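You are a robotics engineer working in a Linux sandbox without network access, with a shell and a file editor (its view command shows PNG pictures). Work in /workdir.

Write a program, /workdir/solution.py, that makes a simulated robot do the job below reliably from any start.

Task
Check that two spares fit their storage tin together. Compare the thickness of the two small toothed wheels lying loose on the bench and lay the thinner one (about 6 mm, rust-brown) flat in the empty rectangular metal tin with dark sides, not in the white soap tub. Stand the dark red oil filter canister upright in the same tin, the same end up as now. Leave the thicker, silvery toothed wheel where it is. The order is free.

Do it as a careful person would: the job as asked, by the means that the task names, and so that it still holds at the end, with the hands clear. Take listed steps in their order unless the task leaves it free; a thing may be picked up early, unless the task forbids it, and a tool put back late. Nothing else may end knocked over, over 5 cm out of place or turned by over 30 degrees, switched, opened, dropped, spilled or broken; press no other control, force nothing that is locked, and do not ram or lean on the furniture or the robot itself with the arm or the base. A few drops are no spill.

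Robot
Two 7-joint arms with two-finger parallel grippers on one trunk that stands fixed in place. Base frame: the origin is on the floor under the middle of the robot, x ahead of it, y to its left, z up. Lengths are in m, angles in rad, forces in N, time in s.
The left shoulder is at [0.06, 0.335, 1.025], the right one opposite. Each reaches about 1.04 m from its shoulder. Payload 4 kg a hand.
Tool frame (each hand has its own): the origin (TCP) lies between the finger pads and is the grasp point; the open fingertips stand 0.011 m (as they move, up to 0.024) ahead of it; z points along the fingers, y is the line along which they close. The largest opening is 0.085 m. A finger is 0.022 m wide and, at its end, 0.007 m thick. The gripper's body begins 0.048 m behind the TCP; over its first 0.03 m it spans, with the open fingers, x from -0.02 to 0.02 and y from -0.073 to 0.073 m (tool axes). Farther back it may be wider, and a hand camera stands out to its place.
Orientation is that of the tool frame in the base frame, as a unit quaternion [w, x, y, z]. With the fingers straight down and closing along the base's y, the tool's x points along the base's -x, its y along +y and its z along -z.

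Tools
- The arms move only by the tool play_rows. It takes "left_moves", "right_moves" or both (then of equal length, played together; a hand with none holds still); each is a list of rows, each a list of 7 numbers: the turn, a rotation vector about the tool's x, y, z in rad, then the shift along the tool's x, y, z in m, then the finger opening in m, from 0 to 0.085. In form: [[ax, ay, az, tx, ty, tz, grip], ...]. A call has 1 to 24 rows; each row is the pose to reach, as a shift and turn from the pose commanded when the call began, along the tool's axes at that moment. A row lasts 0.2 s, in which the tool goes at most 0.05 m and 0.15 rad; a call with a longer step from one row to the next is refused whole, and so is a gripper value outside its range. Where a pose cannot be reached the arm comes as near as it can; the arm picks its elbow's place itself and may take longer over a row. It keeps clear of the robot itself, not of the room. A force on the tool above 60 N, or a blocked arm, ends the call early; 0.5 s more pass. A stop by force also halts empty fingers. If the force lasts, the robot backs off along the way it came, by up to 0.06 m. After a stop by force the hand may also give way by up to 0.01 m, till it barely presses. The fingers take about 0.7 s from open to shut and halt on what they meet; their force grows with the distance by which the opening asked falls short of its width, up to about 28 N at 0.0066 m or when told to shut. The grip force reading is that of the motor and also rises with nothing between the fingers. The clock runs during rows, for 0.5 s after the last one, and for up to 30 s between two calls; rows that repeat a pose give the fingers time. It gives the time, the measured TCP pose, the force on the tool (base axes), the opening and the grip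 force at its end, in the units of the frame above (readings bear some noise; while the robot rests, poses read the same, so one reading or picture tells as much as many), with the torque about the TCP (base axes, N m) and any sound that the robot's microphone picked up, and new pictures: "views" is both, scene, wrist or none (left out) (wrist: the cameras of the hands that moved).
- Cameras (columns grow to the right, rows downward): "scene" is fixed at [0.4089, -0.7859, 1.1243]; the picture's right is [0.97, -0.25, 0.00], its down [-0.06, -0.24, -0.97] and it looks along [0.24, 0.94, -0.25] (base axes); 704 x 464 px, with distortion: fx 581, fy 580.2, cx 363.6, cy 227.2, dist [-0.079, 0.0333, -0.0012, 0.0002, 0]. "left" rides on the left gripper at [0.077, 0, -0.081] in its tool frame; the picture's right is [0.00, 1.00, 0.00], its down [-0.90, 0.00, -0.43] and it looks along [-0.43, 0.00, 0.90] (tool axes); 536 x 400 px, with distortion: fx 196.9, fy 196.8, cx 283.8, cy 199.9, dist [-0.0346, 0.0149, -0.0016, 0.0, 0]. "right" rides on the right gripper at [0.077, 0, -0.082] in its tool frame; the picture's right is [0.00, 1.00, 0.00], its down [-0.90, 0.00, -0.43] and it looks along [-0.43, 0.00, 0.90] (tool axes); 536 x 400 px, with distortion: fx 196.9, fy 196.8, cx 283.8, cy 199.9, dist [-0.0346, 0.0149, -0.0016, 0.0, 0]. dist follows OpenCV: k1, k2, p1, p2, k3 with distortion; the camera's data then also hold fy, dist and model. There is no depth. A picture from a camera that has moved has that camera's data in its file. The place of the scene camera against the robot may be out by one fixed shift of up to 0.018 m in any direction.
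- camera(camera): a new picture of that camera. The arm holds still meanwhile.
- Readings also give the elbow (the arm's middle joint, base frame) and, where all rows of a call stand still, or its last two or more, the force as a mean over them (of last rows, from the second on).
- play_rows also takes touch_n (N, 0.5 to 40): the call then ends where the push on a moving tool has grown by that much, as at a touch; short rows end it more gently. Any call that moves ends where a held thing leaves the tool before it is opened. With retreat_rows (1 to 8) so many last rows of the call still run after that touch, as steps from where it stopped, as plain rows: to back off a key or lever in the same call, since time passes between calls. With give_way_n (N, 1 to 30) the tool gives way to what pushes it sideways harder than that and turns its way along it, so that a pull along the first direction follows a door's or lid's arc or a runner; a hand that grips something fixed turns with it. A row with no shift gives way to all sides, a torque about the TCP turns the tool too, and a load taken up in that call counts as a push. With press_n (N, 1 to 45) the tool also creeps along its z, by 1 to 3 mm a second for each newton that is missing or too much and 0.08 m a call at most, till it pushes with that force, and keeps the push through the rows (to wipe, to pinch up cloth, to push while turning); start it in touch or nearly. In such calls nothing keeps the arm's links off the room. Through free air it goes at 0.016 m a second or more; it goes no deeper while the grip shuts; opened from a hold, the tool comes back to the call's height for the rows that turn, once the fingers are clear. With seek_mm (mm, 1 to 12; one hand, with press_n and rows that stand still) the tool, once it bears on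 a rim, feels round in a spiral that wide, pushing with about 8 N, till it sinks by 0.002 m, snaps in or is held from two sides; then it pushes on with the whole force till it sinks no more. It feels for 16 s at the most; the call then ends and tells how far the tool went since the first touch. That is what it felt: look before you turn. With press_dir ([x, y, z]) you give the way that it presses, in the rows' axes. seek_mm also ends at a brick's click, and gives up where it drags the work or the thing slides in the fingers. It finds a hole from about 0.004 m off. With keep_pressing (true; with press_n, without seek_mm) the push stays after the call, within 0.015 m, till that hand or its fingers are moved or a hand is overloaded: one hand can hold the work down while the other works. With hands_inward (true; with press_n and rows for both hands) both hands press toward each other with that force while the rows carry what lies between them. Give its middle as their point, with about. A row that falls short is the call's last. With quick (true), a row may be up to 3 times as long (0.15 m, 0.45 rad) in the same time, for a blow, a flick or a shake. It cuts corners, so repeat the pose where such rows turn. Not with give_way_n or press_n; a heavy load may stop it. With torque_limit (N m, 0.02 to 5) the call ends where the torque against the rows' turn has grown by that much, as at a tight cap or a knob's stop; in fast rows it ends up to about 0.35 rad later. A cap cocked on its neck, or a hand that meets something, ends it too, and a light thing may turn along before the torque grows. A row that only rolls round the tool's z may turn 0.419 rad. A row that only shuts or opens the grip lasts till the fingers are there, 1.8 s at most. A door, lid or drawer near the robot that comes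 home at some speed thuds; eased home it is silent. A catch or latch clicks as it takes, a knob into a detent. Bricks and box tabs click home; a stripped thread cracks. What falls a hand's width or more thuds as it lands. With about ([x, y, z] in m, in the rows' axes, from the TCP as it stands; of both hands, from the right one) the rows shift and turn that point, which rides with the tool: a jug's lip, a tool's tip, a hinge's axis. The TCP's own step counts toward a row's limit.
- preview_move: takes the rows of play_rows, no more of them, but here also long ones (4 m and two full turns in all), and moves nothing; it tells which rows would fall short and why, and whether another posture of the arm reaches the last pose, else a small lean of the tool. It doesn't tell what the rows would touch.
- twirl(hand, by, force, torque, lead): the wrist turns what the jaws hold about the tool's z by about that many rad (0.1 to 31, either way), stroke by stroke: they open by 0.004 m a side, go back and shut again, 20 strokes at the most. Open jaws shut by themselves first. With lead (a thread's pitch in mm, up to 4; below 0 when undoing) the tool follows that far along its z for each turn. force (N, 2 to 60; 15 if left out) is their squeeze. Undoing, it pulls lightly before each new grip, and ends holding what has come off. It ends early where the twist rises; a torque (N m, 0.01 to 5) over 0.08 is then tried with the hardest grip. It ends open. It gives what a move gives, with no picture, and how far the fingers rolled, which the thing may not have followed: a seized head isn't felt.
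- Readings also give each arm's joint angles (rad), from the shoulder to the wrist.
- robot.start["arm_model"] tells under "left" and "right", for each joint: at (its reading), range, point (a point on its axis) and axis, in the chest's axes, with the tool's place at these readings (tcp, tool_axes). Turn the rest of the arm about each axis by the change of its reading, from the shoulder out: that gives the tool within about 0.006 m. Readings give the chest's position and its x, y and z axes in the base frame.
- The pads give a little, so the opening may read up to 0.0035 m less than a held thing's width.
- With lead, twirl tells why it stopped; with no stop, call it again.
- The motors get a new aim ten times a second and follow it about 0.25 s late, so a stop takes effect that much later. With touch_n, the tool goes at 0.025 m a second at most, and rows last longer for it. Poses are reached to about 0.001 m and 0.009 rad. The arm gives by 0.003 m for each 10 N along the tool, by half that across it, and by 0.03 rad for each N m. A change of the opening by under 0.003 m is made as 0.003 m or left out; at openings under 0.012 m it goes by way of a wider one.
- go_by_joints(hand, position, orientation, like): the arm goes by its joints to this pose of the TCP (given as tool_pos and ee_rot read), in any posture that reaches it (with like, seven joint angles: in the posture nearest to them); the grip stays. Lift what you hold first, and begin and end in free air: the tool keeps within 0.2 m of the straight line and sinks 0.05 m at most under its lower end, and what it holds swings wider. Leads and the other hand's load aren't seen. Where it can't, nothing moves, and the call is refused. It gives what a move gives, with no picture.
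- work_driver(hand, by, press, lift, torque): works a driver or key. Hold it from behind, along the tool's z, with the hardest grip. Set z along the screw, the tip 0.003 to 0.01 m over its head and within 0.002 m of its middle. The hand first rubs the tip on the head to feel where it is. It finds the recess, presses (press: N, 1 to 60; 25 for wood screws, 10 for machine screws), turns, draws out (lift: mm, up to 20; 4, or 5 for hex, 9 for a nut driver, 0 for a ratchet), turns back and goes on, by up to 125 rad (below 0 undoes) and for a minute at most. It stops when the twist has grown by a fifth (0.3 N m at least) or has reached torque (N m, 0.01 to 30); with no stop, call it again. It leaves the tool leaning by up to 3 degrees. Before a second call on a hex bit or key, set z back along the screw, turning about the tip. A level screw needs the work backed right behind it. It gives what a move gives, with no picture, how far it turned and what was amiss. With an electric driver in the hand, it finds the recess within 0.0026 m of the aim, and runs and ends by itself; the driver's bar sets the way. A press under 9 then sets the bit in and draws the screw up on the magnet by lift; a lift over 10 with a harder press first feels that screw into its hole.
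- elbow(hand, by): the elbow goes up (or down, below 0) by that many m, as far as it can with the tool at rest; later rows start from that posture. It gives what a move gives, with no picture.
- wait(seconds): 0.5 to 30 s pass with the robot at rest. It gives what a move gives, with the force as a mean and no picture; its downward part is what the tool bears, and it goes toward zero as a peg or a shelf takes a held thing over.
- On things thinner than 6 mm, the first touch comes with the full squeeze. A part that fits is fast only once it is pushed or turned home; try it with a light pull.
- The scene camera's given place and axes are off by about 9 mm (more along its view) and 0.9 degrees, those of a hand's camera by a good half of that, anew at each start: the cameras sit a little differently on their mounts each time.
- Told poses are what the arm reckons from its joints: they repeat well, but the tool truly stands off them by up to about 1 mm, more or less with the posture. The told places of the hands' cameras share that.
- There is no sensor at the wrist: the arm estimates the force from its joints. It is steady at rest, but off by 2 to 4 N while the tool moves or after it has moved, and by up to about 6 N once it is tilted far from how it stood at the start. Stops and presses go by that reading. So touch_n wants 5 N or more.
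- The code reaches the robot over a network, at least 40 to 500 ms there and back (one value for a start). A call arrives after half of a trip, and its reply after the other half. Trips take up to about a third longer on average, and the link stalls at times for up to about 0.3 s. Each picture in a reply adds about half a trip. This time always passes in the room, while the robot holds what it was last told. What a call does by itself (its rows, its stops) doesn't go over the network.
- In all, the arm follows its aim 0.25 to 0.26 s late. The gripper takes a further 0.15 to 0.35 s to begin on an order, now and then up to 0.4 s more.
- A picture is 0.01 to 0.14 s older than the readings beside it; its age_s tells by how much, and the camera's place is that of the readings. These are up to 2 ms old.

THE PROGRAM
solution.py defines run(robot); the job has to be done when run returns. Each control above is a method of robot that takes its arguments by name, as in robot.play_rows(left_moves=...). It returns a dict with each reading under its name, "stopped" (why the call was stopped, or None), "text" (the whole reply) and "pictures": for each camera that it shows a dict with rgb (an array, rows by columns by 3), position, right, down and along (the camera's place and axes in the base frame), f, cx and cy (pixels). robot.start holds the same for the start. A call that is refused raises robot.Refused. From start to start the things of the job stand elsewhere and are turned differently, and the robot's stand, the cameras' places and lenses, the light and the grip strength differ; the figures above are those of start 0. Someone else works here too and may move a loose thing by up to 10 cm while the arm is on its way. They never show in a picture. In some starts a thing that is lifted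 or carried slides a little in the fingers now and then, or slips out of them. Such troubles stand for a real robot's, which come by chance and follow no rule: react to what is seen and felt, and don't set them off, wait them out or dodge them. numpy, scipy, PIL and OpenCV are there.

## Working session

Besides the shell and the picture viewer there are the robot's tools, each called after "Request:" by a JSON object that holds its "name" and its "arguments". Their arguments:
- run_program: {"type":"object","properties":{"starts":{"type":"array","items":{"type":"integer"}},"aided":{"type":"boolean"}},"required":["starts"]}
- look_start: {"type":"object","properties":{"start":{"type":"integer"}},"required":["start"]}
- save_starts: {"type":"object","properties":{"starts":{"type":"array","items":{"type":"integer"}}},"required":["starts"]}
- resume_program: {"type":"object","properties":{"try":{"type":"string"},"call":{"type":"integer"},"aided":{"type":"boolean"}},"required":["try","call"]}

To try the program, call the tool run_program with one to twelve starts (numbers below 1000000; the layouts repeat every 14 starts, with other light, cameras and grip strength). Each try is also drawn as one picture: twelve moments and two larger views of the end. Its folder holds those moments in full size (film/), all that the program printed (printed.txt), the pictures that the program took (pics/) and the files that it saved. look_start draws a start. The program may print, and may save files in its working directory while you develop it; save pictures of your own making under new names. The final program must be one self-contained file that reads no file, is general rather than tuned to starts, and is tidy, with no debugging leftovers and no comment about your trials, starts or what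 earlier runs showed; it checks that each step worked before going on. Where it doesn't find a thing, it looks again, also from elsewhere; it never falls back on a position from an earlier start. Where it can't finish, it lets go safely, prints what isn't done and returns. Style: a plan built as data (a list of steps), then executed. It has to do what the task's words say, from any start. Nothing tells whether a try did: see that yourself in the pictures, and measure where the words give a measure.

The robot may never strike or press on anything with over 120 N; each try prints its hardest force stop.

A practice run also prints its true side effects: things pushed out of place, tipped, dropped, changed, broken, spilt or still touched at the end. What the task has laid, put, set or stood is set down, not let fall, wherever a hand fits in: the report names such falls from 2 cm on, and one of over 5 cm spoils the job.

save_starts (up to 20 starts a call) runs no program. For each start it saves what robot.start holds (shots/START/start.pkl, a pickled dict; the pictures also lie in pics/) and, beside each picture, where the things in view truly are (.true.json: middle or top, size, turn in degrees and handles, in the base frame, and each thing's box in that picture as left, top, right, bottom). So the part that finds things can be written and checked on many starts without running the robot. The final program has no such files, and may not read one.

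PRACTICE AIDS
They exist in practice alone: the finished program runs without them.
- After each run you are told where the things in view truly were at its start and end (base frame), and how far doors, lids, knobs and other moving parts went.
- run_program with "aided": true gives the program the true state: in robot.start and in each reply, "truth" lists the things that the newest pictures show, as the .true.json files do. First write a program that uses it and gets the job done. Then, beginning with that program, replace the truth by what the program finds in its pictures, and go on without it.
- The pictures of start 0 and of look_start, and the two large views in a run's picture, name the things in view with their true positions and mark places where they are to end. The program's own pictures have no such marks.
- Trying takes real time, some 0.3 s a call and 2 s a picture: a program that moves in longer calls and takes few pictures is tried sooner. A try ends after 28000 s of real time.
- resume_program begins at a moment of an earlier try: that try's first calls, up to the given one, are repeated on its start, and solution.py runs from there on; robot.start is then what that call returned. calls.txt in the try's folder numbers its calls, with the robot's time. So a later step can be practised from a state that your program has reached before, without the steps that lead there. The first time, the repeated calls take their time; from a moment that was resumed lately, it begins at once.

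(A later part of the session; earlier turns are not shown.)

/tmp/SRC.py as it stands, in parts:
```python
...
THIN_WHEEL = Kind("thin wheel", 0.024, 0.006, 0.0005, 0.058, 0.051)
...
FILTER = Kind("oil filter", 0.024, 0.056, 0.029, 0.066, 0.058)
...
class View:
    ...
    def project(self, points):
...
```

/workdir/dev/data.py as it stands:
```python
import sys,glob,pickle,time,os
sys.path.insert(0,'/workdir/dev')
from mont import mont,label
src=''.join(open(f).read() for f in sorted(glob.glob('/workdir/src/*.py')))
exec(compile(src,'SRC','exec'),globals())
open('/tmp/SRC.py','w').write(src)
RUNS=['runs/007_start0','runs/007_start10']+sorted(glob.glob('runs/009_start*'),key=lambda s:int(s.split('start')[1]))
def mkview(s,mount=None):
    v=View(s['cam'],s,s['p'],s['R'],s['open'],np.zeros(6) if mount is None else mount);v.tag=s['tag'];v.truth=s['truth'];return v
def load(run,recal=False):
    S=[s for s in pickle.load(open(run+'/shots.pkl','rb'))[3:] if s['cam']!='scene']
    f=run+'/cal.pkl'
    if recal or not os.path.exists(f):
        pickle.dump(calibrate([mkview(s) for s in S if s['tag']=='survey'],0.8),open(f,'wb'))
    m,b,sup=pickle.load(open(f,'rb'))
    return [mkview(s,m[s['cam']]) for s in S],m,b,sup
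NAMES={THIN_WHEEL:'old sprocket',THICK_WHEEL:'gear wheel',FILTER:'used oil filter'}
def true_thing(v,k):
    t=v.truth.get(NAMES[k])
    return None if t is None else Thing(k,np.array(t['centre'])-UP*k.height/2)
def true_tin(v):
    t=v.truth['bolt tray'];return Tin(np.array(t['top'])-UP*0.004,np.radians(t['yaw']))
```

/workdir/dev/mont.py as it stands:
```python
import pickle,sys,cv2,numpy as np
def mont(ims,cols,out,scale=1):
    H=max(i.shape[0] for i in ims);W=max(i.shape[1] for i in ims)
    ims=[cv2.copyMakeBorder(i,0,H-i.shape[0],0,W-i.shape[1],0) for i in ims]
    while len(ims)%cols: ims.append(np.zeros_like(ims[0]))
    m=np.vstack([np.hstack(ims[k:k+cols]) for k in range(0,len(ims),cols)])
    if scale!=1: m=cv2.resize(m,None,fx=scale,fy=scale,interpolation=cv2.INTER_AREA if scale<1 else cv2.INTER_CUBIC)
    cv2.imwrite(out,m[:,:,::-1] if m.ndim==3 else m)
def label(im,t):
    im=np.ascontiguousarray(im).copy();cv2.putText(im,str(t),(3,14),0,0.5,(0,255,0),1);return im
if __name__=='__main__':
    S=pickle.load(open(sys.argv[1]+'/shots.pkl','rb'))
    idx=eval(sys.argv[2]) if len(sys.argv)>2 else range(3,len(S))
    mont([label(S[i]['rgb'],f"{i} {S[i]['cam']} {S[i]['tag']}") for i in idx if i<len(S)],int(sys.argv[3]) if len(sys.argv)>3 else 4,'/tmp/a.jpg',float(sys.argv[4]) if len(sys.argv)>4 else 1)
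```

Request:
{"name": "run_program", "arguments": {"starts": [1,6,7,11,20,21,23,27], "aided": true}}

```text
start 1: the program ran to its end; ended at 236 s after 131 calls; force stops 0; side effects: junk filter tipped; picture: runs/012_start1/film.png
truly, at the start (base frame, m): old sprocket middle [0.632, -0.217, 0.803], turned -34.0 degrees; bolt tray top [0.757, 0.074, 0.804], turned -83.0 degrees; used oil filter middle [0.627, 0.304, 0.828], turned 11.0 degrees
truly, at the end (base frame, m): old sprocket middle [0.759, 0.059, 0.807], turned 38.0 degrees; bolt tray top [0.755, 0.084, 0.804], turned -81.0 degrees; used oil filter middle [0.728, 0.205, 0.824], turned 9.0 degrees; tin of bolts middle [0.755, 0.084, 0.814], turned -81.0 degrees; red valve tool middle [0.91, 0.199, 0.806], turned -70.0 degrees; left bench drawer middle [0.738, 0.42, 0.685], slid to 0.0 (shut 0.0, open 0.33); fourteenth length of the rear tyre bead middle [0.952, 0.371, 0.898], turned to -0.0 degrees (shut 0.0, open 85.0); thirteenth length of the rear tyre bead middle [0.917, 0.454, 0.898], turned to -0.0 degrees (shut 0.0, open 85.0); gear wheel middle [0.65, -0.02, 0.806], turned -90.0 degrees
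truly, parts that move: fourteenth length of the rear tyre bead turns from 0 (shut) to 85 (open) degrees: -0 at the start, -0 to -0 on the way, -0 at the end; thirteenth length of the rear tyre bead turns from 0 (shut) to 85 (open) degrees: -0 at the start, -0 to -0 on the way, -0 at the end; fifteenth length of the rear tyre bead turns from 0 (shut) to 85 (open) degrees: -0 at the start, -0 to -0 on the way, -0 at the end; left bench drawer slides from 0 (shut) to 330 (open) mm: 0 at the start, 0 to 0 on the way, 0 at the end; sixteenth length of the rear tyre bead turns from 0 (shut) to 85 (open) degrees: -0 at the start, -0 to -0 on the way, -0 at the end; twelfth length of the rear tyre bead turns from 0 (shut) to 85 (open) degrees: -0 at the start, -0 to -0 on the way, -0 at the end
| drop thi [75. 26.] -> [72. 24.] z20 t48 | drag [25.  0.] t24 off-4 F2.1 -> [90. 22.] z3 t0 tin [-2. 10.] | drop thi [-53.  -7.] -> [-37.  -8.] z19 t32 | drag [16.  5.] t9 off-0 F3.8 -> [-27.  -6.] z7 t0 tin [0. 0.] | drag [55.  6.] t12 off-2 F4.3 -> [25.  0.] z7 t0 tin [0. 0.] | drop oil [-70.  -6.] -> [-124.   -8.] z24 t90
t=236 views=47

start 6: the program ran to its end; ended at 297 s after 178 calls; force stops 0; side effects: none; picture: runs/012_start6/film.png
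truly, at the start (base frame, m): old sprocket middle [0.723, -0.316, 0.803], turned 171.0 degrees; bolt tray top [0.808, 0.12, 0.804], turned 122.0 degrees; used oil filter middle [0.863, 0.242, 0.828], turned -137.0 degrees; gear wheel middle [0.7, -0.12, 0.806], turned -90.0 degrees
truly, at the end (base frame, m): old sprocket middle [0.793, 0.176, 0.807], turned -117.0 degrees; bolt tray top [0.806, 0.154, 0.804], turned 126.0 degrees; used oil filter middle [0.84, 0.104, 0.856], turned -141.0 degrees; tin of bolts middle [0.806, 0.154, 0.814], turned 126.0 degrees; red valve tool middle [0.96, 0.099, 0.806], turned -70.0 degrees; fourteenth length of the rear tyre bead middle [1.002, 0.271, 0.898], turned to -0.0 degrees (shut 0.0, open 85.0); thirteenth length of the rear tyre bead middle [0.967, 0.354, 0.898], turned to -0.0 degrees (shut 0.0, open 85.0); fifteenth length of the rear tyre bead middle [1.066, 0.206, 0.898], turned to -0.0 degrees (shut 0.0, open 85.0); left bench drawer middle [0.788, 0.32, 0.685], slid to 0.0 (shut 0.0, open 0.33); valve cap middle [1.024, 0.385, 0.915], turned -90.0 degrees; twelfth length of the rear tyre bead middle [0.967, 0.445, 0.898], turned to -0.0 degrees (shut 0.0, open 85.0); gear wheel middle [0.7, -0.12, 0.806], turned -90.0 degrees; sixteenth length of the rear tyre bead middle [1.15, 0.172, 0.898], turned to -0.0 degrees (shut 0.0, open 85.0); eleventh length of the rear tyre bead middle [1.002, 0.529, 0.898], turned to -0.0 degrees (shut 0.0, open 85.0); wooden bearer middle [1.195, 0.21, 0.816], turned -90.0 degrees; sprocket nut middle [1.167, 0.372, 0.928], turned -90.0 degrees
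truly, parts that move: thirteenth length of the rear tyre bead turns from 0 (shut) to 85 (open) degrees: -0 at the start, -0 to -0 on the way, -0 at the end; fourteenth length of the rear tyre bead turns from 0 (shut) to 85 (open) degrees: -0 at the start, -0 to -0 on the way, -0 at the end; left bench drawer slides from 0 (shut) to 330 (open) mm: 0 at the start, 0 to 0 on the way, 0 at the end; twelfth length of the rear tyre bead turns from 0 (shut) to 85 (open) degrees: -0 at the start, -0 to -0 on the way, -0 at the end; fifteenth length of the rear tyre bead turns from 0 (shut) to 85 (open) degrees: -0 at the start, -0 to -0 on the way, -0 at the end; eleventh length of the rear tyre bead turns from 0 (shut) to 85 (open) degrees: -0 at the start, -0 to -0 on the way, -0 at the end; sixteenth length of the rear tyre bead turns from 0 (shut) to 85 (open) degrees: -0 at the start, -0 to -0 on the way, -0 at the end; right bench drawer slides from 0 (shut) to 330 (open) mm: 0 at the start, 0 to 0 on the way, 0 at the end
| drop thi [-69. -13.] -> [-69. -11.] z21 t53 | drag [-25.  -0.] t30 off-1 F1.7 -> [-77. -11.] z17 t40 tin [-5.  6.] | drag [-25.  -0.] t30 off-4 F4.3 -> [-87. -10.] z3 t0 tin [-2.  2.] | drop thi [-50.  26.] -> [-55.  26.] z31 t0 | drag [ 34. -22.] t21 off-3 F20.3 -> [-51.  22.] z31 t0 tin [ 1. 35.] | drag [ 30. -19.] t18 off-3 F4.1 -> [-22.   9.] z7 t0 tin [  4. -10.] | drag [50. -9.] t18 off-3 F0.2 -> [25. -2.] z7 t0 tin [0. 0.] | drop oil [-60.   4.] -> [-60.   2.] z56 t2
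t=297 views=62

start 7: the program ran to its end; ended at 220 s after 134 calls; force stops 0; side effects: junk filter tipped; picture: runs/012_start7/film.png
truly, at the start (base frame, m): old sprocket middle [0.733, -0.237, 0.803], turned 122.0 degrees; bolt tray top [0.812, -0.056, 0.804], turned -4.0 degrees; used oil filter middle [0.838, 0.216, 0.828], turned 11.0 degrees
truly, at the end (base frame, m): old sprocket middle [0.788, -0.049, 0.807], turned 92.0 degrees; bolt tray top [0.812, -0.053, 0.804], turned -5.0 degrees; used oil filter middle [0.803, -0.156, 0.824], turned -5.0 degrees; gear wheel middle [0.7, -0.02, 0.806], turned -90.0 degrees; tin of bolts middle [0.812, -0.053, 0.814], turned -5.0 degrees; new inner tube valve middle [0.924, -0.19, 0.836], turned -90.0 degrees; new inner tube middle [1.044, -0.19, 0.819]; soap brush middle [1.06, -0.22, 0.808], turned -90.0 degrees; red valve tool middle [0.96, 0.199, 0.806], turned -70.0 degrees
truly, parts that move: fourteenth length of the rear tyre bead turns from 0 (shut) to 85 (open) degrees: -0 at the start, -0 to -0 on the way, -0 at the end; thirteenth length of the rear tyre bead turns from 0 (shut) to 85 (open) degrees: -0 at the start, -0 to -0 on the way, -0 at the end; left bench drawer slides from 0 (shut) to 330 (open) mm: 0 at the start, 0 to 0 on the way, 0 at the end; fifteenth length of the rear tyre bead turns from 0 (shut) to 85 (open) degrees: -0 at the start, -0 to -0 on the way, -0 at the end; twelfth length of the rear tyre bead turns from 0 (shut) to 85 (open) degrees: -0 at the start, -0 to -0 on the way, -0 at the end; eleventh length of the rear tyre bead turns from 0 (shut) to 85 (open) degrees: -0 at the start, -0 to -0 on the way, -0 at the end; right bench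 drawer slides from 0 (shut) to 330 (open) mm: 0 at the start, 0 to 0 on the way, 0 at the end; new inner tube valve pin slides from 0 (shut) to 2 (open) mm: -0 at the start, -0 to -0 on the way, -0 at the end
| drop thi [-37. -45.] -> [-37. -50.] z22 t57 | drag [ -0. -25.] t12 off6 F2.4 -> [-36. -68.] z3 t0 tin [0. 3.] | drop thi [-9. 21.] -> [-5. 15.] z7 t0 | drag [-23. -15.] t21 off-3 F-0.1 -> [-24.   2.] z7 t0 tin [0. 0.] | drop oil [  2. -45.] -> [   0. -103.] z24 t90
t=220 views=50

start 11: the program ran to its end; ended at 249 s after 126 calls; force stops 0; side effects: junk filter tipped; picture: runs/012_start11/film.png
truly, at the start (base frame, m): old sprocket middle [0.655, -0.258, 0.803], turned -151.0 degrees; bolt tray top [0.772, 0.07, 0.804], turned -173.0 degrees; used oil filter middle [0.69, 0.171, 0.828], turned -140.0 degrees; gear wheel middle [0.7, -0.12, 0.806], turned -90.0 degrees
truly, at the end (base frame, m): old sprocket middle [0.748, 0.064, 0.807], turned -154.0 degrees; bolt tray top [0.77, 0.069, 0.804], turned -174.0 degrees; used oil filter middle [0.718, 0.176, 0.824], turned -174.0 degrees; tin of bolts middle [0.77, 0.069, 0.814], turned -174.0 degrees; left bench drawer middle [0.788, 0.32, 0.685], slid to 0.0 (shut 0.0, open 0.33); red valve tool middle [0.96, 0.099, 0.806], turned -70.0 degrees; gear wheel middle [0.7, -0.12, 0.806], turned -90.0 degrees
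truly, parts that move: thirteenth length of the rear tyre bead turns from 0 (shut) to 85 (open) degrees: -0 at the start, -0 to -0 on the way, -0 at the end; fourteenth length of the rear tyre bead turns from 0 (shut) to 85 (open) degrees: -0 at the start, -0 to -0 on the way, -0 at the end; left bench drawer slides from 0 (shut) to 330 (open) mm: 0 at the start, 0 to 0 on the way, 0 at the end; twelfth length of the rear tyre bead turns from 0 (shut) to 85 (open) degrees: -0 at the start, -0 to -0 on the way, -0 at the end; fifteenth length of the rear tyre bead turns from 0 (shut) to 85 (open) degrees: -0 at the start, -0 to -0 on the way, -0 at the end; right bench drawer slides from 0 (shut) to 330 (open) mm: 0 at the start, 0 to 0 on the way, 0 at the end
| drop thi [-78.  23.] -> [-89.  27.] z3 t0 | drop thi [-24.  37.] -> [-24.  22.] z20 t34 | drag [  3. -18.] t18 off2 F5.0 -> [-23.  14.] z7 t0 tin [ 0. -1.] | drag [ 51. -14.] t18 off-3 F0.8 -> [22.  3.] z7 t0 tin [0. 0.] | drop oil [ 40. -55.] -> [  41. -112.] z24 t90
t=249 views=46

start 20: the program ran to its end; ended at 238 s after 130 calls; force stops 0; side effects: junk filter tipped; picture: runs/012_start20/film.png
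truly, at the start (base frame, m): old sprocket middle [0.723, -0.316, 0.803], turned 171.0 degrees; bolt tray top [0.808, 0.12, 0.804], turned 122.0 degrees; used oil filter middle [0.863, 0.242, 0.828], turned -137.0 degrees
truly, at the end (base frame, m): bolt tray top [0.81, 0.121, 0.804], turned 121.0 degrees; used oil filter middle [0.825, 0.115, 0.833], turned -63.0 degrees; tin of bolts middle [0.81, 0.121, 0.814], turned 121.0 degrees; red valve tool middle [0.96, 0.099, 0.806], turned -70.0 degrees; fourteenth length of the rear tyre bead middle [1.002, 0.271, 0.898], turned to -0.0 degrees (shut 0.0, open 85.0); thirteenth length of the rear tyre bead middle [0.967, 0.354, 0.898], turned to -0.0 degrees (shut 0.0, open 85.0); left bench drawer middle [0.788, 0.32, 0.685], slid to 0.0 (shut 0.0, open 0.33); fifteenth length of the rear tyre bead middle [1.066, 0.206, 0.898], turned to -0.0 degrees (shut 0.0, open 85.0); valve cap middle [1.024, 0.385, 0.915], turned -90.0 degrees; twelfth length of the rear tyre bead middle [0.967, 0.445, 0.898], turned to -0.0 degrees (shut 0.0, open 85.0); gear wheel middle [0.7, -0.12, 0.806], turned -90.0 degrees; sixteenth length of the rear tyre bead middle [1.15, 0.172, 0.898], turned to -0.0 degrees (shut 0.0, open 85.0); eleventh length of the rear tyre bead middle [1.002, 0.529, 0.898], turned to -0.0 degrees (shut 0.0, open 85.0); sprocket nut middle [1.167, 0.372, 0.928], turned -90.0 degrees; wooden bearer middle [1.195, 0.21, 0.816], turned -90.0 degrees
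truly, parts that move: thirteenth length of the rear tyre bead turns from 0 (shut) to 85 (open) degrees: -0 at the start, -0 to -0 on the way, -0 at the end; fourteenth length of the rear tyre bead turns from 0 (shut) to 85 (open) degrees: -0 at the start, -0 to -0 on the way, -0 at the end; left bench drawer slides from 0 (shut) to 330 (open) mm: 0 at the start, 0 to 0 on the way, 0 at the end; twelfth length of the rear tyre bead turns from 0 (shut) to 85 (open) degrees: -0 at the start, -0 to -0 on the way, -0 at the end; fifteenth length of the rear tyre bead turns from 0 (shut) to 85 (open) degrees: -0 at the start, -0 to -0 on the way, -0 at the end; eleventh length of the rear tyre bead turns from 0 (shut) to 85 (open) degrees: -0 at the start, -0 to -0 on the way, -0 at the end; sixteenth length of the rear tyre bead turns from 0 (shut) to 85 (open) degrees: -0 at the start, -0 to -0 on the way, -0 at the end; first length of the rear tyre bead turns from 0 (shut) to 85 (open) degrees: -0 at the start, -0 to -0 on the way, -0 at the end
| drop thi [23. 60.] -> [23. 60.] z17 t40 | drag [-0. 25.] t9 off4 F-0.3 -> [ 66. 126.] z3 t0 tin [0. 0.] | drop thi [ -2. -31.] -> [ -2. -20.] z19 t32 | drag [ 0. 16.] t21 off2 F4.2 -> [ -4. -10.] z7 t0 tin [1. 0.] | drag [-24.  10.] t21 off-4 F2.3 -> [-27.  -1.] z7 t0 tin [0. 0.] | drop oil [-8. 32.] -> [-13. -10.] z33 t90
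t=237 views=47

start 21: the program ran to its end; ended at 212 s after 116 calls; force stops 0; side effects: junk filter tipped; picture: runs/012_start21/film.png
truly, at the start (base frame, m): old sprocket middle [0.733, -0.237, 0.803], turned 122.0 degrees; bolt tray top [0.812, -0.056, 0.804], turned -4.0 degrees; used oil filter middle [0.838, 0.216, 0.828], turned 11.0 degrees; gear wheel middle [0.7, -0.02, 0.806], turned -90.0 degrees; tin of bolts middle [0.812, -0.056, 0.814], turned -4.0 degrees
truly, at the end (base frame, m): old sprocket middle [0.838, -0.056, 0.807], turned 174.0 degrees; bolt tray top [0.813, -0.056, 0.804], turned -3.0 degrees; used oil filter middle [0.82, 0.05, 0.824], turned -3.0 degrees; gear wheel middle [0.7, -0.02, 0.806], turned -90.0 degrees; tin of bolts middle [0.813, -0.056, 0.814], turned -3.0 degrees; red valve tool middle [0.96, 0.199, 0.806], turned -70.0 degrees; fourteenth length of the rear tyre bead middle [1.002, 0.371, 0.898], turned to -0.0 degrees (shut 0.0, open 85.0); new inner tube valve middle [0.924, -0.19, 0.836], turned -90.0 degrees; thirteenth length of the rear tyre bead middle [0.967, 0.454, 0.898], turned to -0.0 degrees (shut 0.0, open 85.0); left bench drawer middle [0.788, 0.42, 0.685], slid to 0.0 (shut 0.0, open 0.33); new inner tube middle [1.044, -0.19, 0.819]
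truly, parts that move: fourteenth length of the rear tyre bead turns from 0 (shut) to 85 (open) degrees: -0 at the start, -0 to -0 on the way, -0 at the end; thirteenth length of the rear tyre bead turns from 0 (shut) to 85 (open) degrees: -0 at the start, -0 to -0 on the way, -0 at the end; left bench drawer slides from 0 (shut) to 330 (open) mm: 0 at the start, 0 to 0 on the way, 0 at the end; fifteenth length of the rear tyre bead turns from 0 (shut) to 85 (open) degrees: -0 at the start, -0 to -0 on the way, -0 at the end
| drop thi [-24.  59.] -> [-22.  68.] z3 t0 | drop thi [13. 26.] -> [13. 22.] z20 t34 | drag [ -0. -18.] t24 off1 F1.4 -> [11. 12.] z7 t0 tin [1. 1.] | drag [ 17. -12.] t27 off-4 F-2.2 -> [25.  1.] z7 t0 tin [0. 0.] | drop oil [ 2. 57.] -> [  1. 106.] z24 t90
t=212 views=43

start 23: the program ran to its end; ended at 200 s after 107 calls; force stops 0; side effects: tray bit tipped; junk filter tipped; junk gear was pushed out of place; bolt tray was pushed out of place; picture: runs/012_start23/film.png
truly, at the start (base frame, m): old sprocket middle [0.892, -0.347, 0.803], turned 133.0 degrees; bolt tray top [0.767, -0.003, 0.804], turned -83.0 degrees; used oil filter middle [0.852, 0.114, 0.828], turned 167.0 degrees; gear wheel middle [0.75, -0.12, 0.806], turned -90.0 degrees
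truly, at the end (base frame, m): old sprocket middle [0.768, -0.016, 0.803], turned -133.0 degrees; bolt tray top [0.757, -0.108, 0.804], turned -97.0 degrees; used oil filter middle [0.801, 0.047, 0.829], turned 92.0 degrees; tin of bolts middle [0.757, -0.108, 0.814], turned -97.0 degrees; red valve tool middle [1.01, 0.099, 0.806], turned -70.0 degrees; left bench drawer middle [0.838, 0.32, 0.685], slid to 0.0 (shut 0.0, open 0.33); fourteenth length of the rear tyre bead middle [1.052, 0.271, 0.898], turned to -0.0 degrees (shut 0.0, open 85.0); thirteenth length of the rear tyre bead middle [1.017, 0.354, 0.898], turned to -0.0 degrees (shut 0.0, open 85.0); gear wheel middle [0.742, -0.194, 0.806], turned -84.0 degrees; fifteenth length of the rear tyre bead middle [1.116, 0.206, 0.898], turned to -0.0 degrees (shut 0.0, open 85.0); valve cap middle [1.074, 0.385, 0.915], turned -90.0 degrees; twelfth length of the rear tyre bead middle [1.017, 0.445, 0.898], turned to -0.0 degrees (shut 0.0, open 85.0); sixteenth length of the rear tyre bead middle [1.2, 0.172, 0.898], turned to -0.0 degrees (shut 0.0, open 85.0)
truly, parts that move: thirteenth length of the rear tyre bead turns from 0 (shut) to 85 (open) degrees: -0 at the start, -0 to -0 on the way, -0 at the end; left bench drawer slides from 0 (shut) to 330 (open) mm: 0 at the start, 0 to 0 on the way, 0 at the end; fourteenth length of the rear tyre bead turns from 0 (shut) to 85 (open) degrees: -0 at the start, -0 to -0 on the way, -0 at the end; twelfth length of the rear tyre bead turns from 0 (shut) to 85 (open) degrees: -0 at the start, -0 to -0 on the way, -0 at the end; fifteenth length of the rear tyre bead turns from 0 (shut) to 85 (open) degrees: -0 at the start, -0 to -0 on the way, -0 at the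 end; eleventh length of the rear tyre bead turns from 0 (shut) to 85 (open) degrees: -0 at the start, -0 to -0 on the way, -0 at the end; sixteenth length of the rear tyre bead turns from 0 (shut) to 85 (open) degrees: -0 at the start, -0 to -0 on the way, -0 at the end; new inner tube valve pin slides from 0 (shut) to 2 (open) mm: -0 at the start, -0 to -0 on the way, -0 at the end
| drop thi [-62.  16.] -> [-75.  18.] z24 t90 | drag [-25.  -0.] t15 off21 F3.7 -> [-85.  12.] z3 t180 tin [ 0. -4.] | drag [-25.  -0.] t12 off-1 F5.8 -> [-108.   13.] z3 t180 tin [0. 0.] | drag [136. -13.] t21 off-2 F1.7 -> [-93.  -1.] z3 t180 tin [  -9. -101.] | drop oil [-70.  25.] -> [-159.   25.] z29 t158
t=199 views=38

start 27: the program ran to its end; ended at 140 s after 94 calls; force stops 0; side effects: none; picture: runs/012_start27/film.png
truly, at the start (base frame, m): old sprocket middle [0.72, -0.342, 0.803], turned -111.0 degrees; bolt tray top [0.677, 0.04, 0.804], turned -6.0 degrees; used oil filter middle [0.682, 0.228, 0.828], turned -33.0 degrees; tin of bolts middle [0.677, 0.04, 0.814], turned -6.0 degrees
truly, at the end (base frame, m): old sprocket middle [0.658, 0.063, 0.819], turned -75.0 degrees; bolt tray top [0.677, 0.04, 0.804], turned -7.0 degrees; used oil filter middle [0.682, 0.228, 0.828], turned -33.0 degrees; tin of bolts middle [0.677, 0.04, 0.814], turned -7.0 degrees; gear wheel middle [0.7, -0.07, 0.806], turned -90.0 degrees; red valve tool middle [0.96, 0.149, 0.806], turned -70.0 degrees; left bench drawer middle [0.788, 0.37, 0.685], slid to 0.0 (shut 0.0, open 0.33)
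truly, parts that move: fourteenth length of the rear tyre bead turns from 0 (shut) to 85 (open) degrees: -0 at the start, -0 to -0 on the way, -0 at the end; thirteenth length of the rear tyre bead turns from 0 (shut) to 85 (open) degrees: -0 at the start, -0 to -0 on the way, -0 at the end; left bench drawer slides from 0 (shut) to 330 (open) mm: 0 at the start, 0 to 0 on the way, 0 at the end; fifteenth length of the rear tyre bead turns from 0 (shut) to 85 (open) degrees: -0 at the start, -0 to -0 on the way, -0 at the end; twelfth length of the rear tyre bead turns from 0 (shut) to 85 (open) degrees: -0 at the start, -0 to -0 on the way, -0 at the end; right bench drawer slides from 0 (shut) to 330 (open) mm: 0 at the start, 0 to 0 on the way, 0 at the end
t=140 views=40 EXC cent call last):
  File "solution.py", line 1507, in run
    if '_prepare' in globals(): _prepare(robot, L, truth)
                                ~~~~~~~~^^^^^^^^^^^^^^^^^
  File "solution.py", line 1456, in _prepare
    if truth[N[THIN_WHEEL]]['tilt'] > 3: drag(n * 0.025)
                                              ~~^~~~~~~
TypeError: unsupported operand type(s) for *: 'NoneType' and 'float'
```

```bash
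cd /workdir; cat >> dev/data.py <<'E'
def shots(run):
    V=[]
    for i,s in enumerate(pickle.load(open(run+'/shots.pkl','rb'))):
        s['rgb']=cv2.imdecode(s['rgb'],-1);v=mkview(s,s['mount']);v.bench=s['bench'];v.i=i;v.t=s['t'];V.append(v)
    return V
def pairs(run):
    V=shots(run);out=[];i=8
    while i+1<len(V):
        if not any(w in V[i].tag for w in('aim','watch','survey')): out.append(V[i:i+2]);i+=2
        else: i+=1
    return out
def crop(v,p,half=70,scale=2):
    x,y=np.int32(v.project(np.array(p)));im=cv2.copyMakeBorder(np.uint8(v.rgb),200,200,200,200,0)
    x=np.clip(x,-100,636);y=np.clip(y,-100,500)
    return cv2.resize(im[y+200-half:y+200+half,x+200-half:x+200+half],None,fx=scale,fy=scale,interpolation=cv2.INTER_CUBIC),np.array([x-half,y-half])
E
cat > /tmp/t.py <<'E'
import sys;sys.path.insert(0,'/workdir/dev')
from data import *
ims=[]
for r in sorted(glob.glob('runs/012_*')):
    seen=set()
    for P in pairs(r)[::-1]:
        for k in (THIN_WHEEL,FILTER):
            t=P[-1].truth[NAMES[k]];key=(k,t['tilt'],t['centre'][2])
            if (3<t['tilt']<177 or t['centre'][2]>0.81+k.height/2) and key not in seen:
                seen.add(key);ims+=[label(crop(v,t['centre'],50,2)[0],f"{r[14:]} {v.i} t{t['tilt']}") for v in P]
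mont(ims,8,'/tmp/a.jpg')
E
python /tmp/t.py
```

```text
(no output)
```

View /tmp/a.jpg

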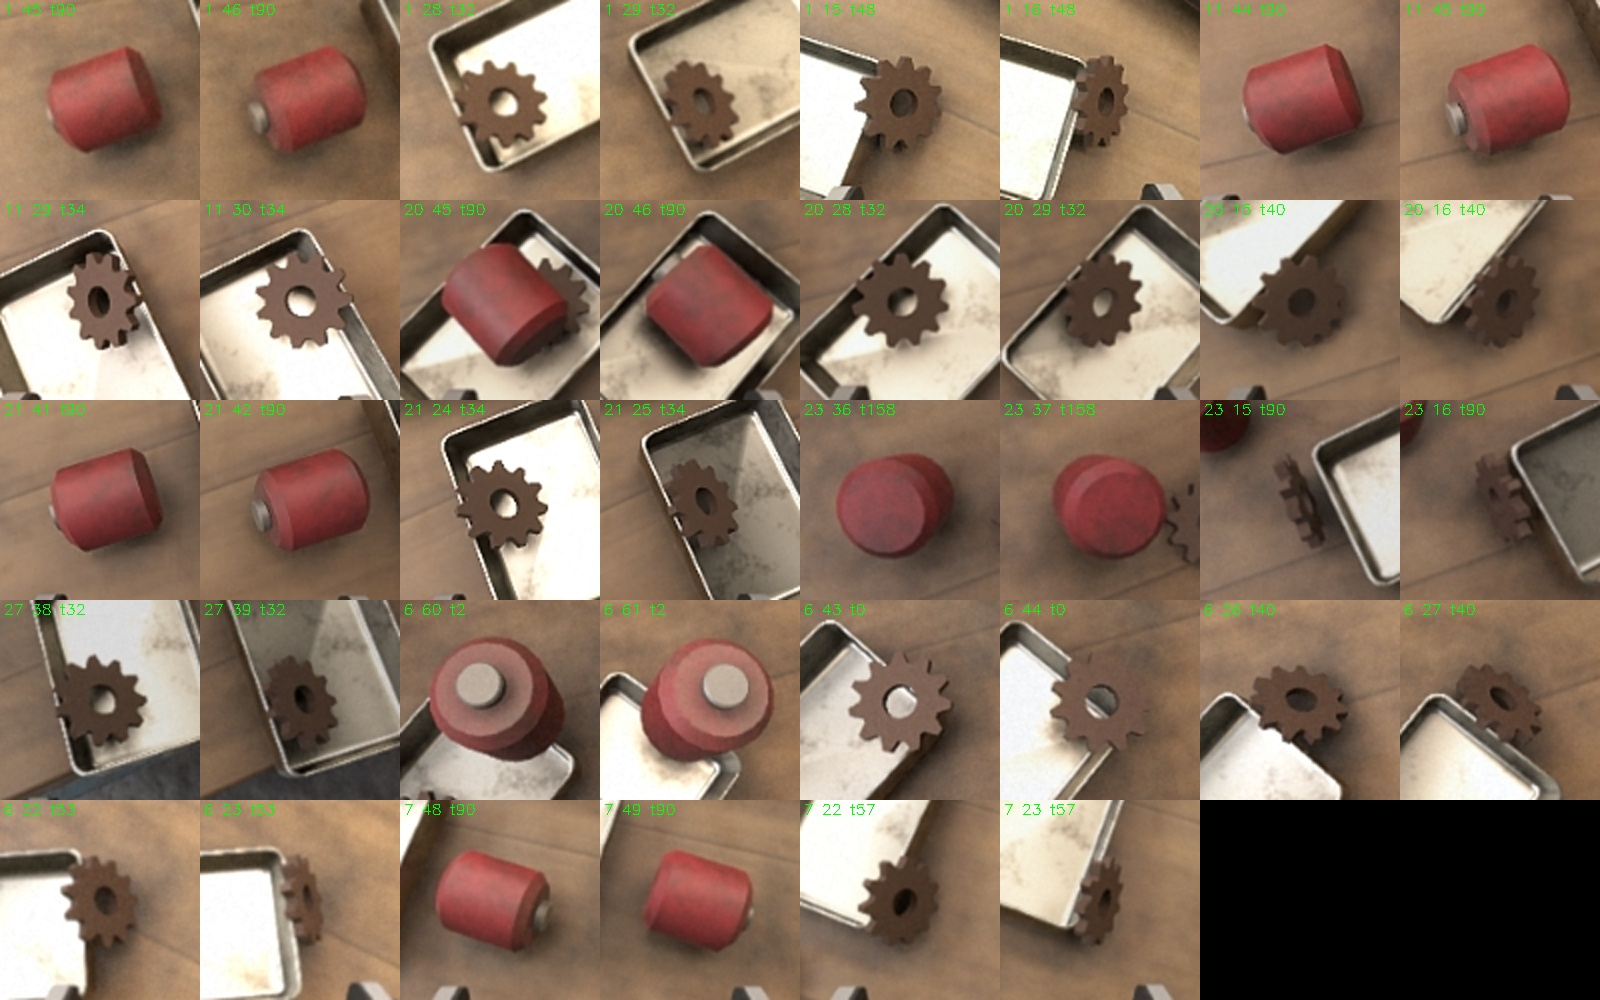

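```bash
cd /workdir && ls -la . src dev runs | head -120 && wc -l src/*.py && cat dev/build.sh
```

```text
.:
total 104
drwxr-xr-x  8 agent agent  4096 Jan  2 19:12 .
drwxr-xr-x 22 root  root   4096 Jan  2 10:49 ..
drwxr-xr-x  2 agent agent  4096 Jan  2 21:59 dev
drwxr-xr-x  2 agent agent  4096 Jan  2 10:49 pics
drwxr-xr-x 50 agent agent  4096 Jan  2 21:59 runs
drwxr-xr-x 22 agent agent  4096 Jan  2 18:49 shots
-rw-r--r--  1 agent agent 71738 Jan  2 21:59 solution.py
drwxr-xr-x  2 agent agent  4096 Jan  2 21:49 src
drwxr-xr-x  3 agent agent  4096 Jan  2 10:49 start0

dev:
total 100
drwxr-xr-x 2 agent agent 4096 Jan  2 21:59 .
drwxr-xr-x 8 agent agent 4096 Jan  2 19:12 ..
-rwxr-xr-x 1 agent agent  211 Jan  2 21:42 build.sh
-rw-r--r-- 1 agent agent 1937 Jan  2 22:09 data.py
-rw-r--r-- 1 agent agent  673 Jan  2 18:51 dev_kin.py
-rw-r--r-- 1 agent agent 1068 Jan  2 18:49 dev_list.py
-rw-r--r-- 1 agent agent 1076 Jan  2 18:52 exp1.py
-rw-r--r-- 1 agent agent 1797 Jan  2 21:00 exp2.py
-rw-r--r-- 1 agent agent 1102 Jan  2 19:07 exp3.py
-rw-r--r-- 1 agent agent 7718 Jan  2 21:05 exp4.py
-rw-r--r-- 1 agent agent 4138 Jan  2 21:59 exp5.py
-rw-r--r-- 1 agent agent 2926 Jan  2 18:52 explib.py
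-rw-r--r-- 1 agent agent  966 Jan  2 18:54 mont.py
-rw-r--r-- 1 agent agent  173 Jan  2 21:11 t_cal.py
-rw-r--r-- 1 agent agent 1393 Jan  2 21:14 t_fit.py
-rw-r--r-- 1 agent agent 1353 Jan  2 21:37 t_hand.py
-rw-r--r-- 1 agent agent 1434 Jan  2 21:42 t_plan.py
-rw-r--r-- 1 agent agent 1821 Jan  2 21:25 t_rim.py
-rw-r--r-- 1 agent agent 1323 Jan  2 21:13 t_stats.py
-rw-r--r-- 1 agent agent 1385 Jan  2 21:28 t_thick.py
-rw-r--r-- 1 agent agent 1975 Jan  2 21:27 t_tin.py
-rw-r--r-- 1 agent agent  667 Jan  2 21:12 t_traits.py
-rw-r--r-- 1 agent agent 3188 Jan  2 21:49 wrap.py

runs:
total 200
drwxr-xr-x 50 agent agent 4096 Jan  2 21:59 .
drwxr-xr-x  8 agent agent 4096 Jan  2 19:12 ..
drwxr-xr-x  4 agent agent 4096 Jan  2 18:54 002_start10
drwxr-xr-x  4 agent agent 4096 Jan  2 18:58 003_start0
drwxr-xr-x  4 agent agent 4096 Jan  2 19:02 004_start1
drwxr-xr-x  4 agent agent 4096 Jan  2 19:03 004_start11
drwxr-xr-x  4 agent agent 4096 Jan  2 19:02 004_start14
drwxr-xr-x  4 agent agent 4096 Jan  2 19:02 004_start5
drwxr-xr-x  4 agent agent 4096 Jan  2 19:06 005_start13
drwxr-xr-x  4 agent agent 4096 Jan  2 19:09 006_start13
drwxr-xr-x  4 agent agent 4096 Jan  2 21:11 007_start0
drwxr-xr-x  4 agent agent 4096 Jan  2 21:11 007_start10
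drwxr-xr-x  4 agent agent 4096 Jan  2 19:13 007_start3
drwxr-xr-x  4 agent agent 4096 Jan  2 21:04 008_start1
drwxr-xr-x  4 agent agent 4096 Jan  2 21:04 008_start10
drwxr-xr-x  4 agent agent 4096 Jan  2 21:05 008_start11
drwxr-xr-x  4 agent agent 4096 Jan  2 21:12 009_start12
drwxr-xr-x  4 agent agent 4096 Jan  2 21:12 009_start13
drwxr-xr-x  4 agent agent 4096 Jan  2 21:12 009_start14
drwxr-xr-x  4 agent agent 4096 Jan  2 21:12 009_start15
drwxr-xr-x  4 agent agent 4096 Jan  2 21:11 009_start2
drwxr-xr-x  4 agent agent 4096 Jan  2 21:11 009_start3
drwxr-xr-x  4 agent agent 4096 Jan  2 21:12 009_start4
drwxr-xr-x  4 agent agent 4096 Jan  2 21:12 009_start5
drwxr-xr-x  4 agent agent 4096 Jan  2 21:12 009_start6
drwxr-xr-x  4 agent agent 4096 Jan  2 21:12 009_start7
drwxr-xr-x  4 agent agent 4096 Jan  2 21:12 009_start8
drwxr-xr-x  4 agent agent 4096 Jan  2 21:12 009_start9
drwxr-xr-x  4 agent agent 4096 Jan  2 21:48 010_start1
drwxr-xr-x  4 agent agent 4096 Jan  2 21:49 010_start13
drwxr-xr-x  4 agent agent 4096 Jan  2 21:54 011_start20
drwxr-xr-x  4 agent agent 4096 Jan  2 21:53 011_start21
drwxr-xr-x  4 agent agent 4096 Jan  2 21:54 011_start22
drwxr-xr-x  4 agent agent 4096 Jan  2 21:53 011_start23
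drwxr-xr-x  4 agent agent 4096 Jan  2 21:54 011_start24
drwxr-xr-x  4 agent agent 4096 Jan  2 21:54 011_start25
drwxr-xr-x  4 agent agent 4096 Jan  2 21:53 011_start26
drwxr-xr-x  4 agent agent 4096 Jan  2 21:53 011_start27
drwxr-xr-x  4 agent agent 4096 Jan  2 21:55 011_start28
drwxr-xr-x  4 agent agent 4096 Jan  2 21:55 011_start29
drwxr-xr-x  4 agent agent 4096 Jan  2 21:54 011_start30
drwxr-xr-x  4 agent agent 4096 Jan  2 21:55 011_start31
drwxr-xr-x  4 agent agent 4096 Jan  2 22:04 012_start1
drwxr-xr-x  4 agent agent 4096 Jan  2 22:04 012_start11
drwxr-xr-x  4 agent agent 4096 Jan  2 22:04 012_start20
drwxr-xr-x  4 agent agent 4096 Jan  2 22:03 012_start21
drwxr-xr-x  4 agent agent 4096 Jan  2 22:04 012_start23
drwxr-xr-x  4 agent agent 4096 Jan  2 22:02 012_start27
drwxr-xr-x  4 agent agent 4096 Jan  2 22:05 012_start6
drwxr-xr-x  4 agent agent 4096 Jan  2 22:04 012_start7

src:
total 92
drwxr-xr-x 2 agent agent  4096 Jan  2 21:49 .
drwxr-xr-x 8 agent agent  4096 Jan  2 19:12 ..
-rw-r--r-- 1 agent agent  9144 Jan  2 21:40 10_geometry.py
-rw-r--r-- 1 agent agent  9099 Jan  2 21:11 20_camera.py
-rw-r--r-- 1 agent agent  8862 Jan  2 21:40 30_vision.py
-rw-r--r-- 1 agent agent  3437 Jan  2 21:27 35_tin.py
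-rw-r--r-- 1 agent agent  5194 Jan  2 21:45 40_scene.py
-rw-r--r-- 1 agent agent  8392 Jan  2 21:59 50_planner.py
-rw-r--r-- 1 agent agent  3737 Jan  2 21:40 60_arms.py
-rw-r--r-- 1 agent agent 16547 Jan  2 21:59 70_job.py
  255 src/10_geometry.py
  196 src/20_camera.py
  172 src/30_vision.py
   63 src/35_tin.py
  121 src/40_scene.py
  161 src/50_planner.py
   85 src/60_arms.py
  355 src/70_job.py
 1408 total
#!/bin/bash
cd /workdir
if [ "$1" = final ]; then cat src/*.py > solution.py; else cat src/*.py $@ dev/wrap.py > solution.py; fi
python -c "import ast;ast.parse(open('solution.py').read())" && wc -l solution.py
```

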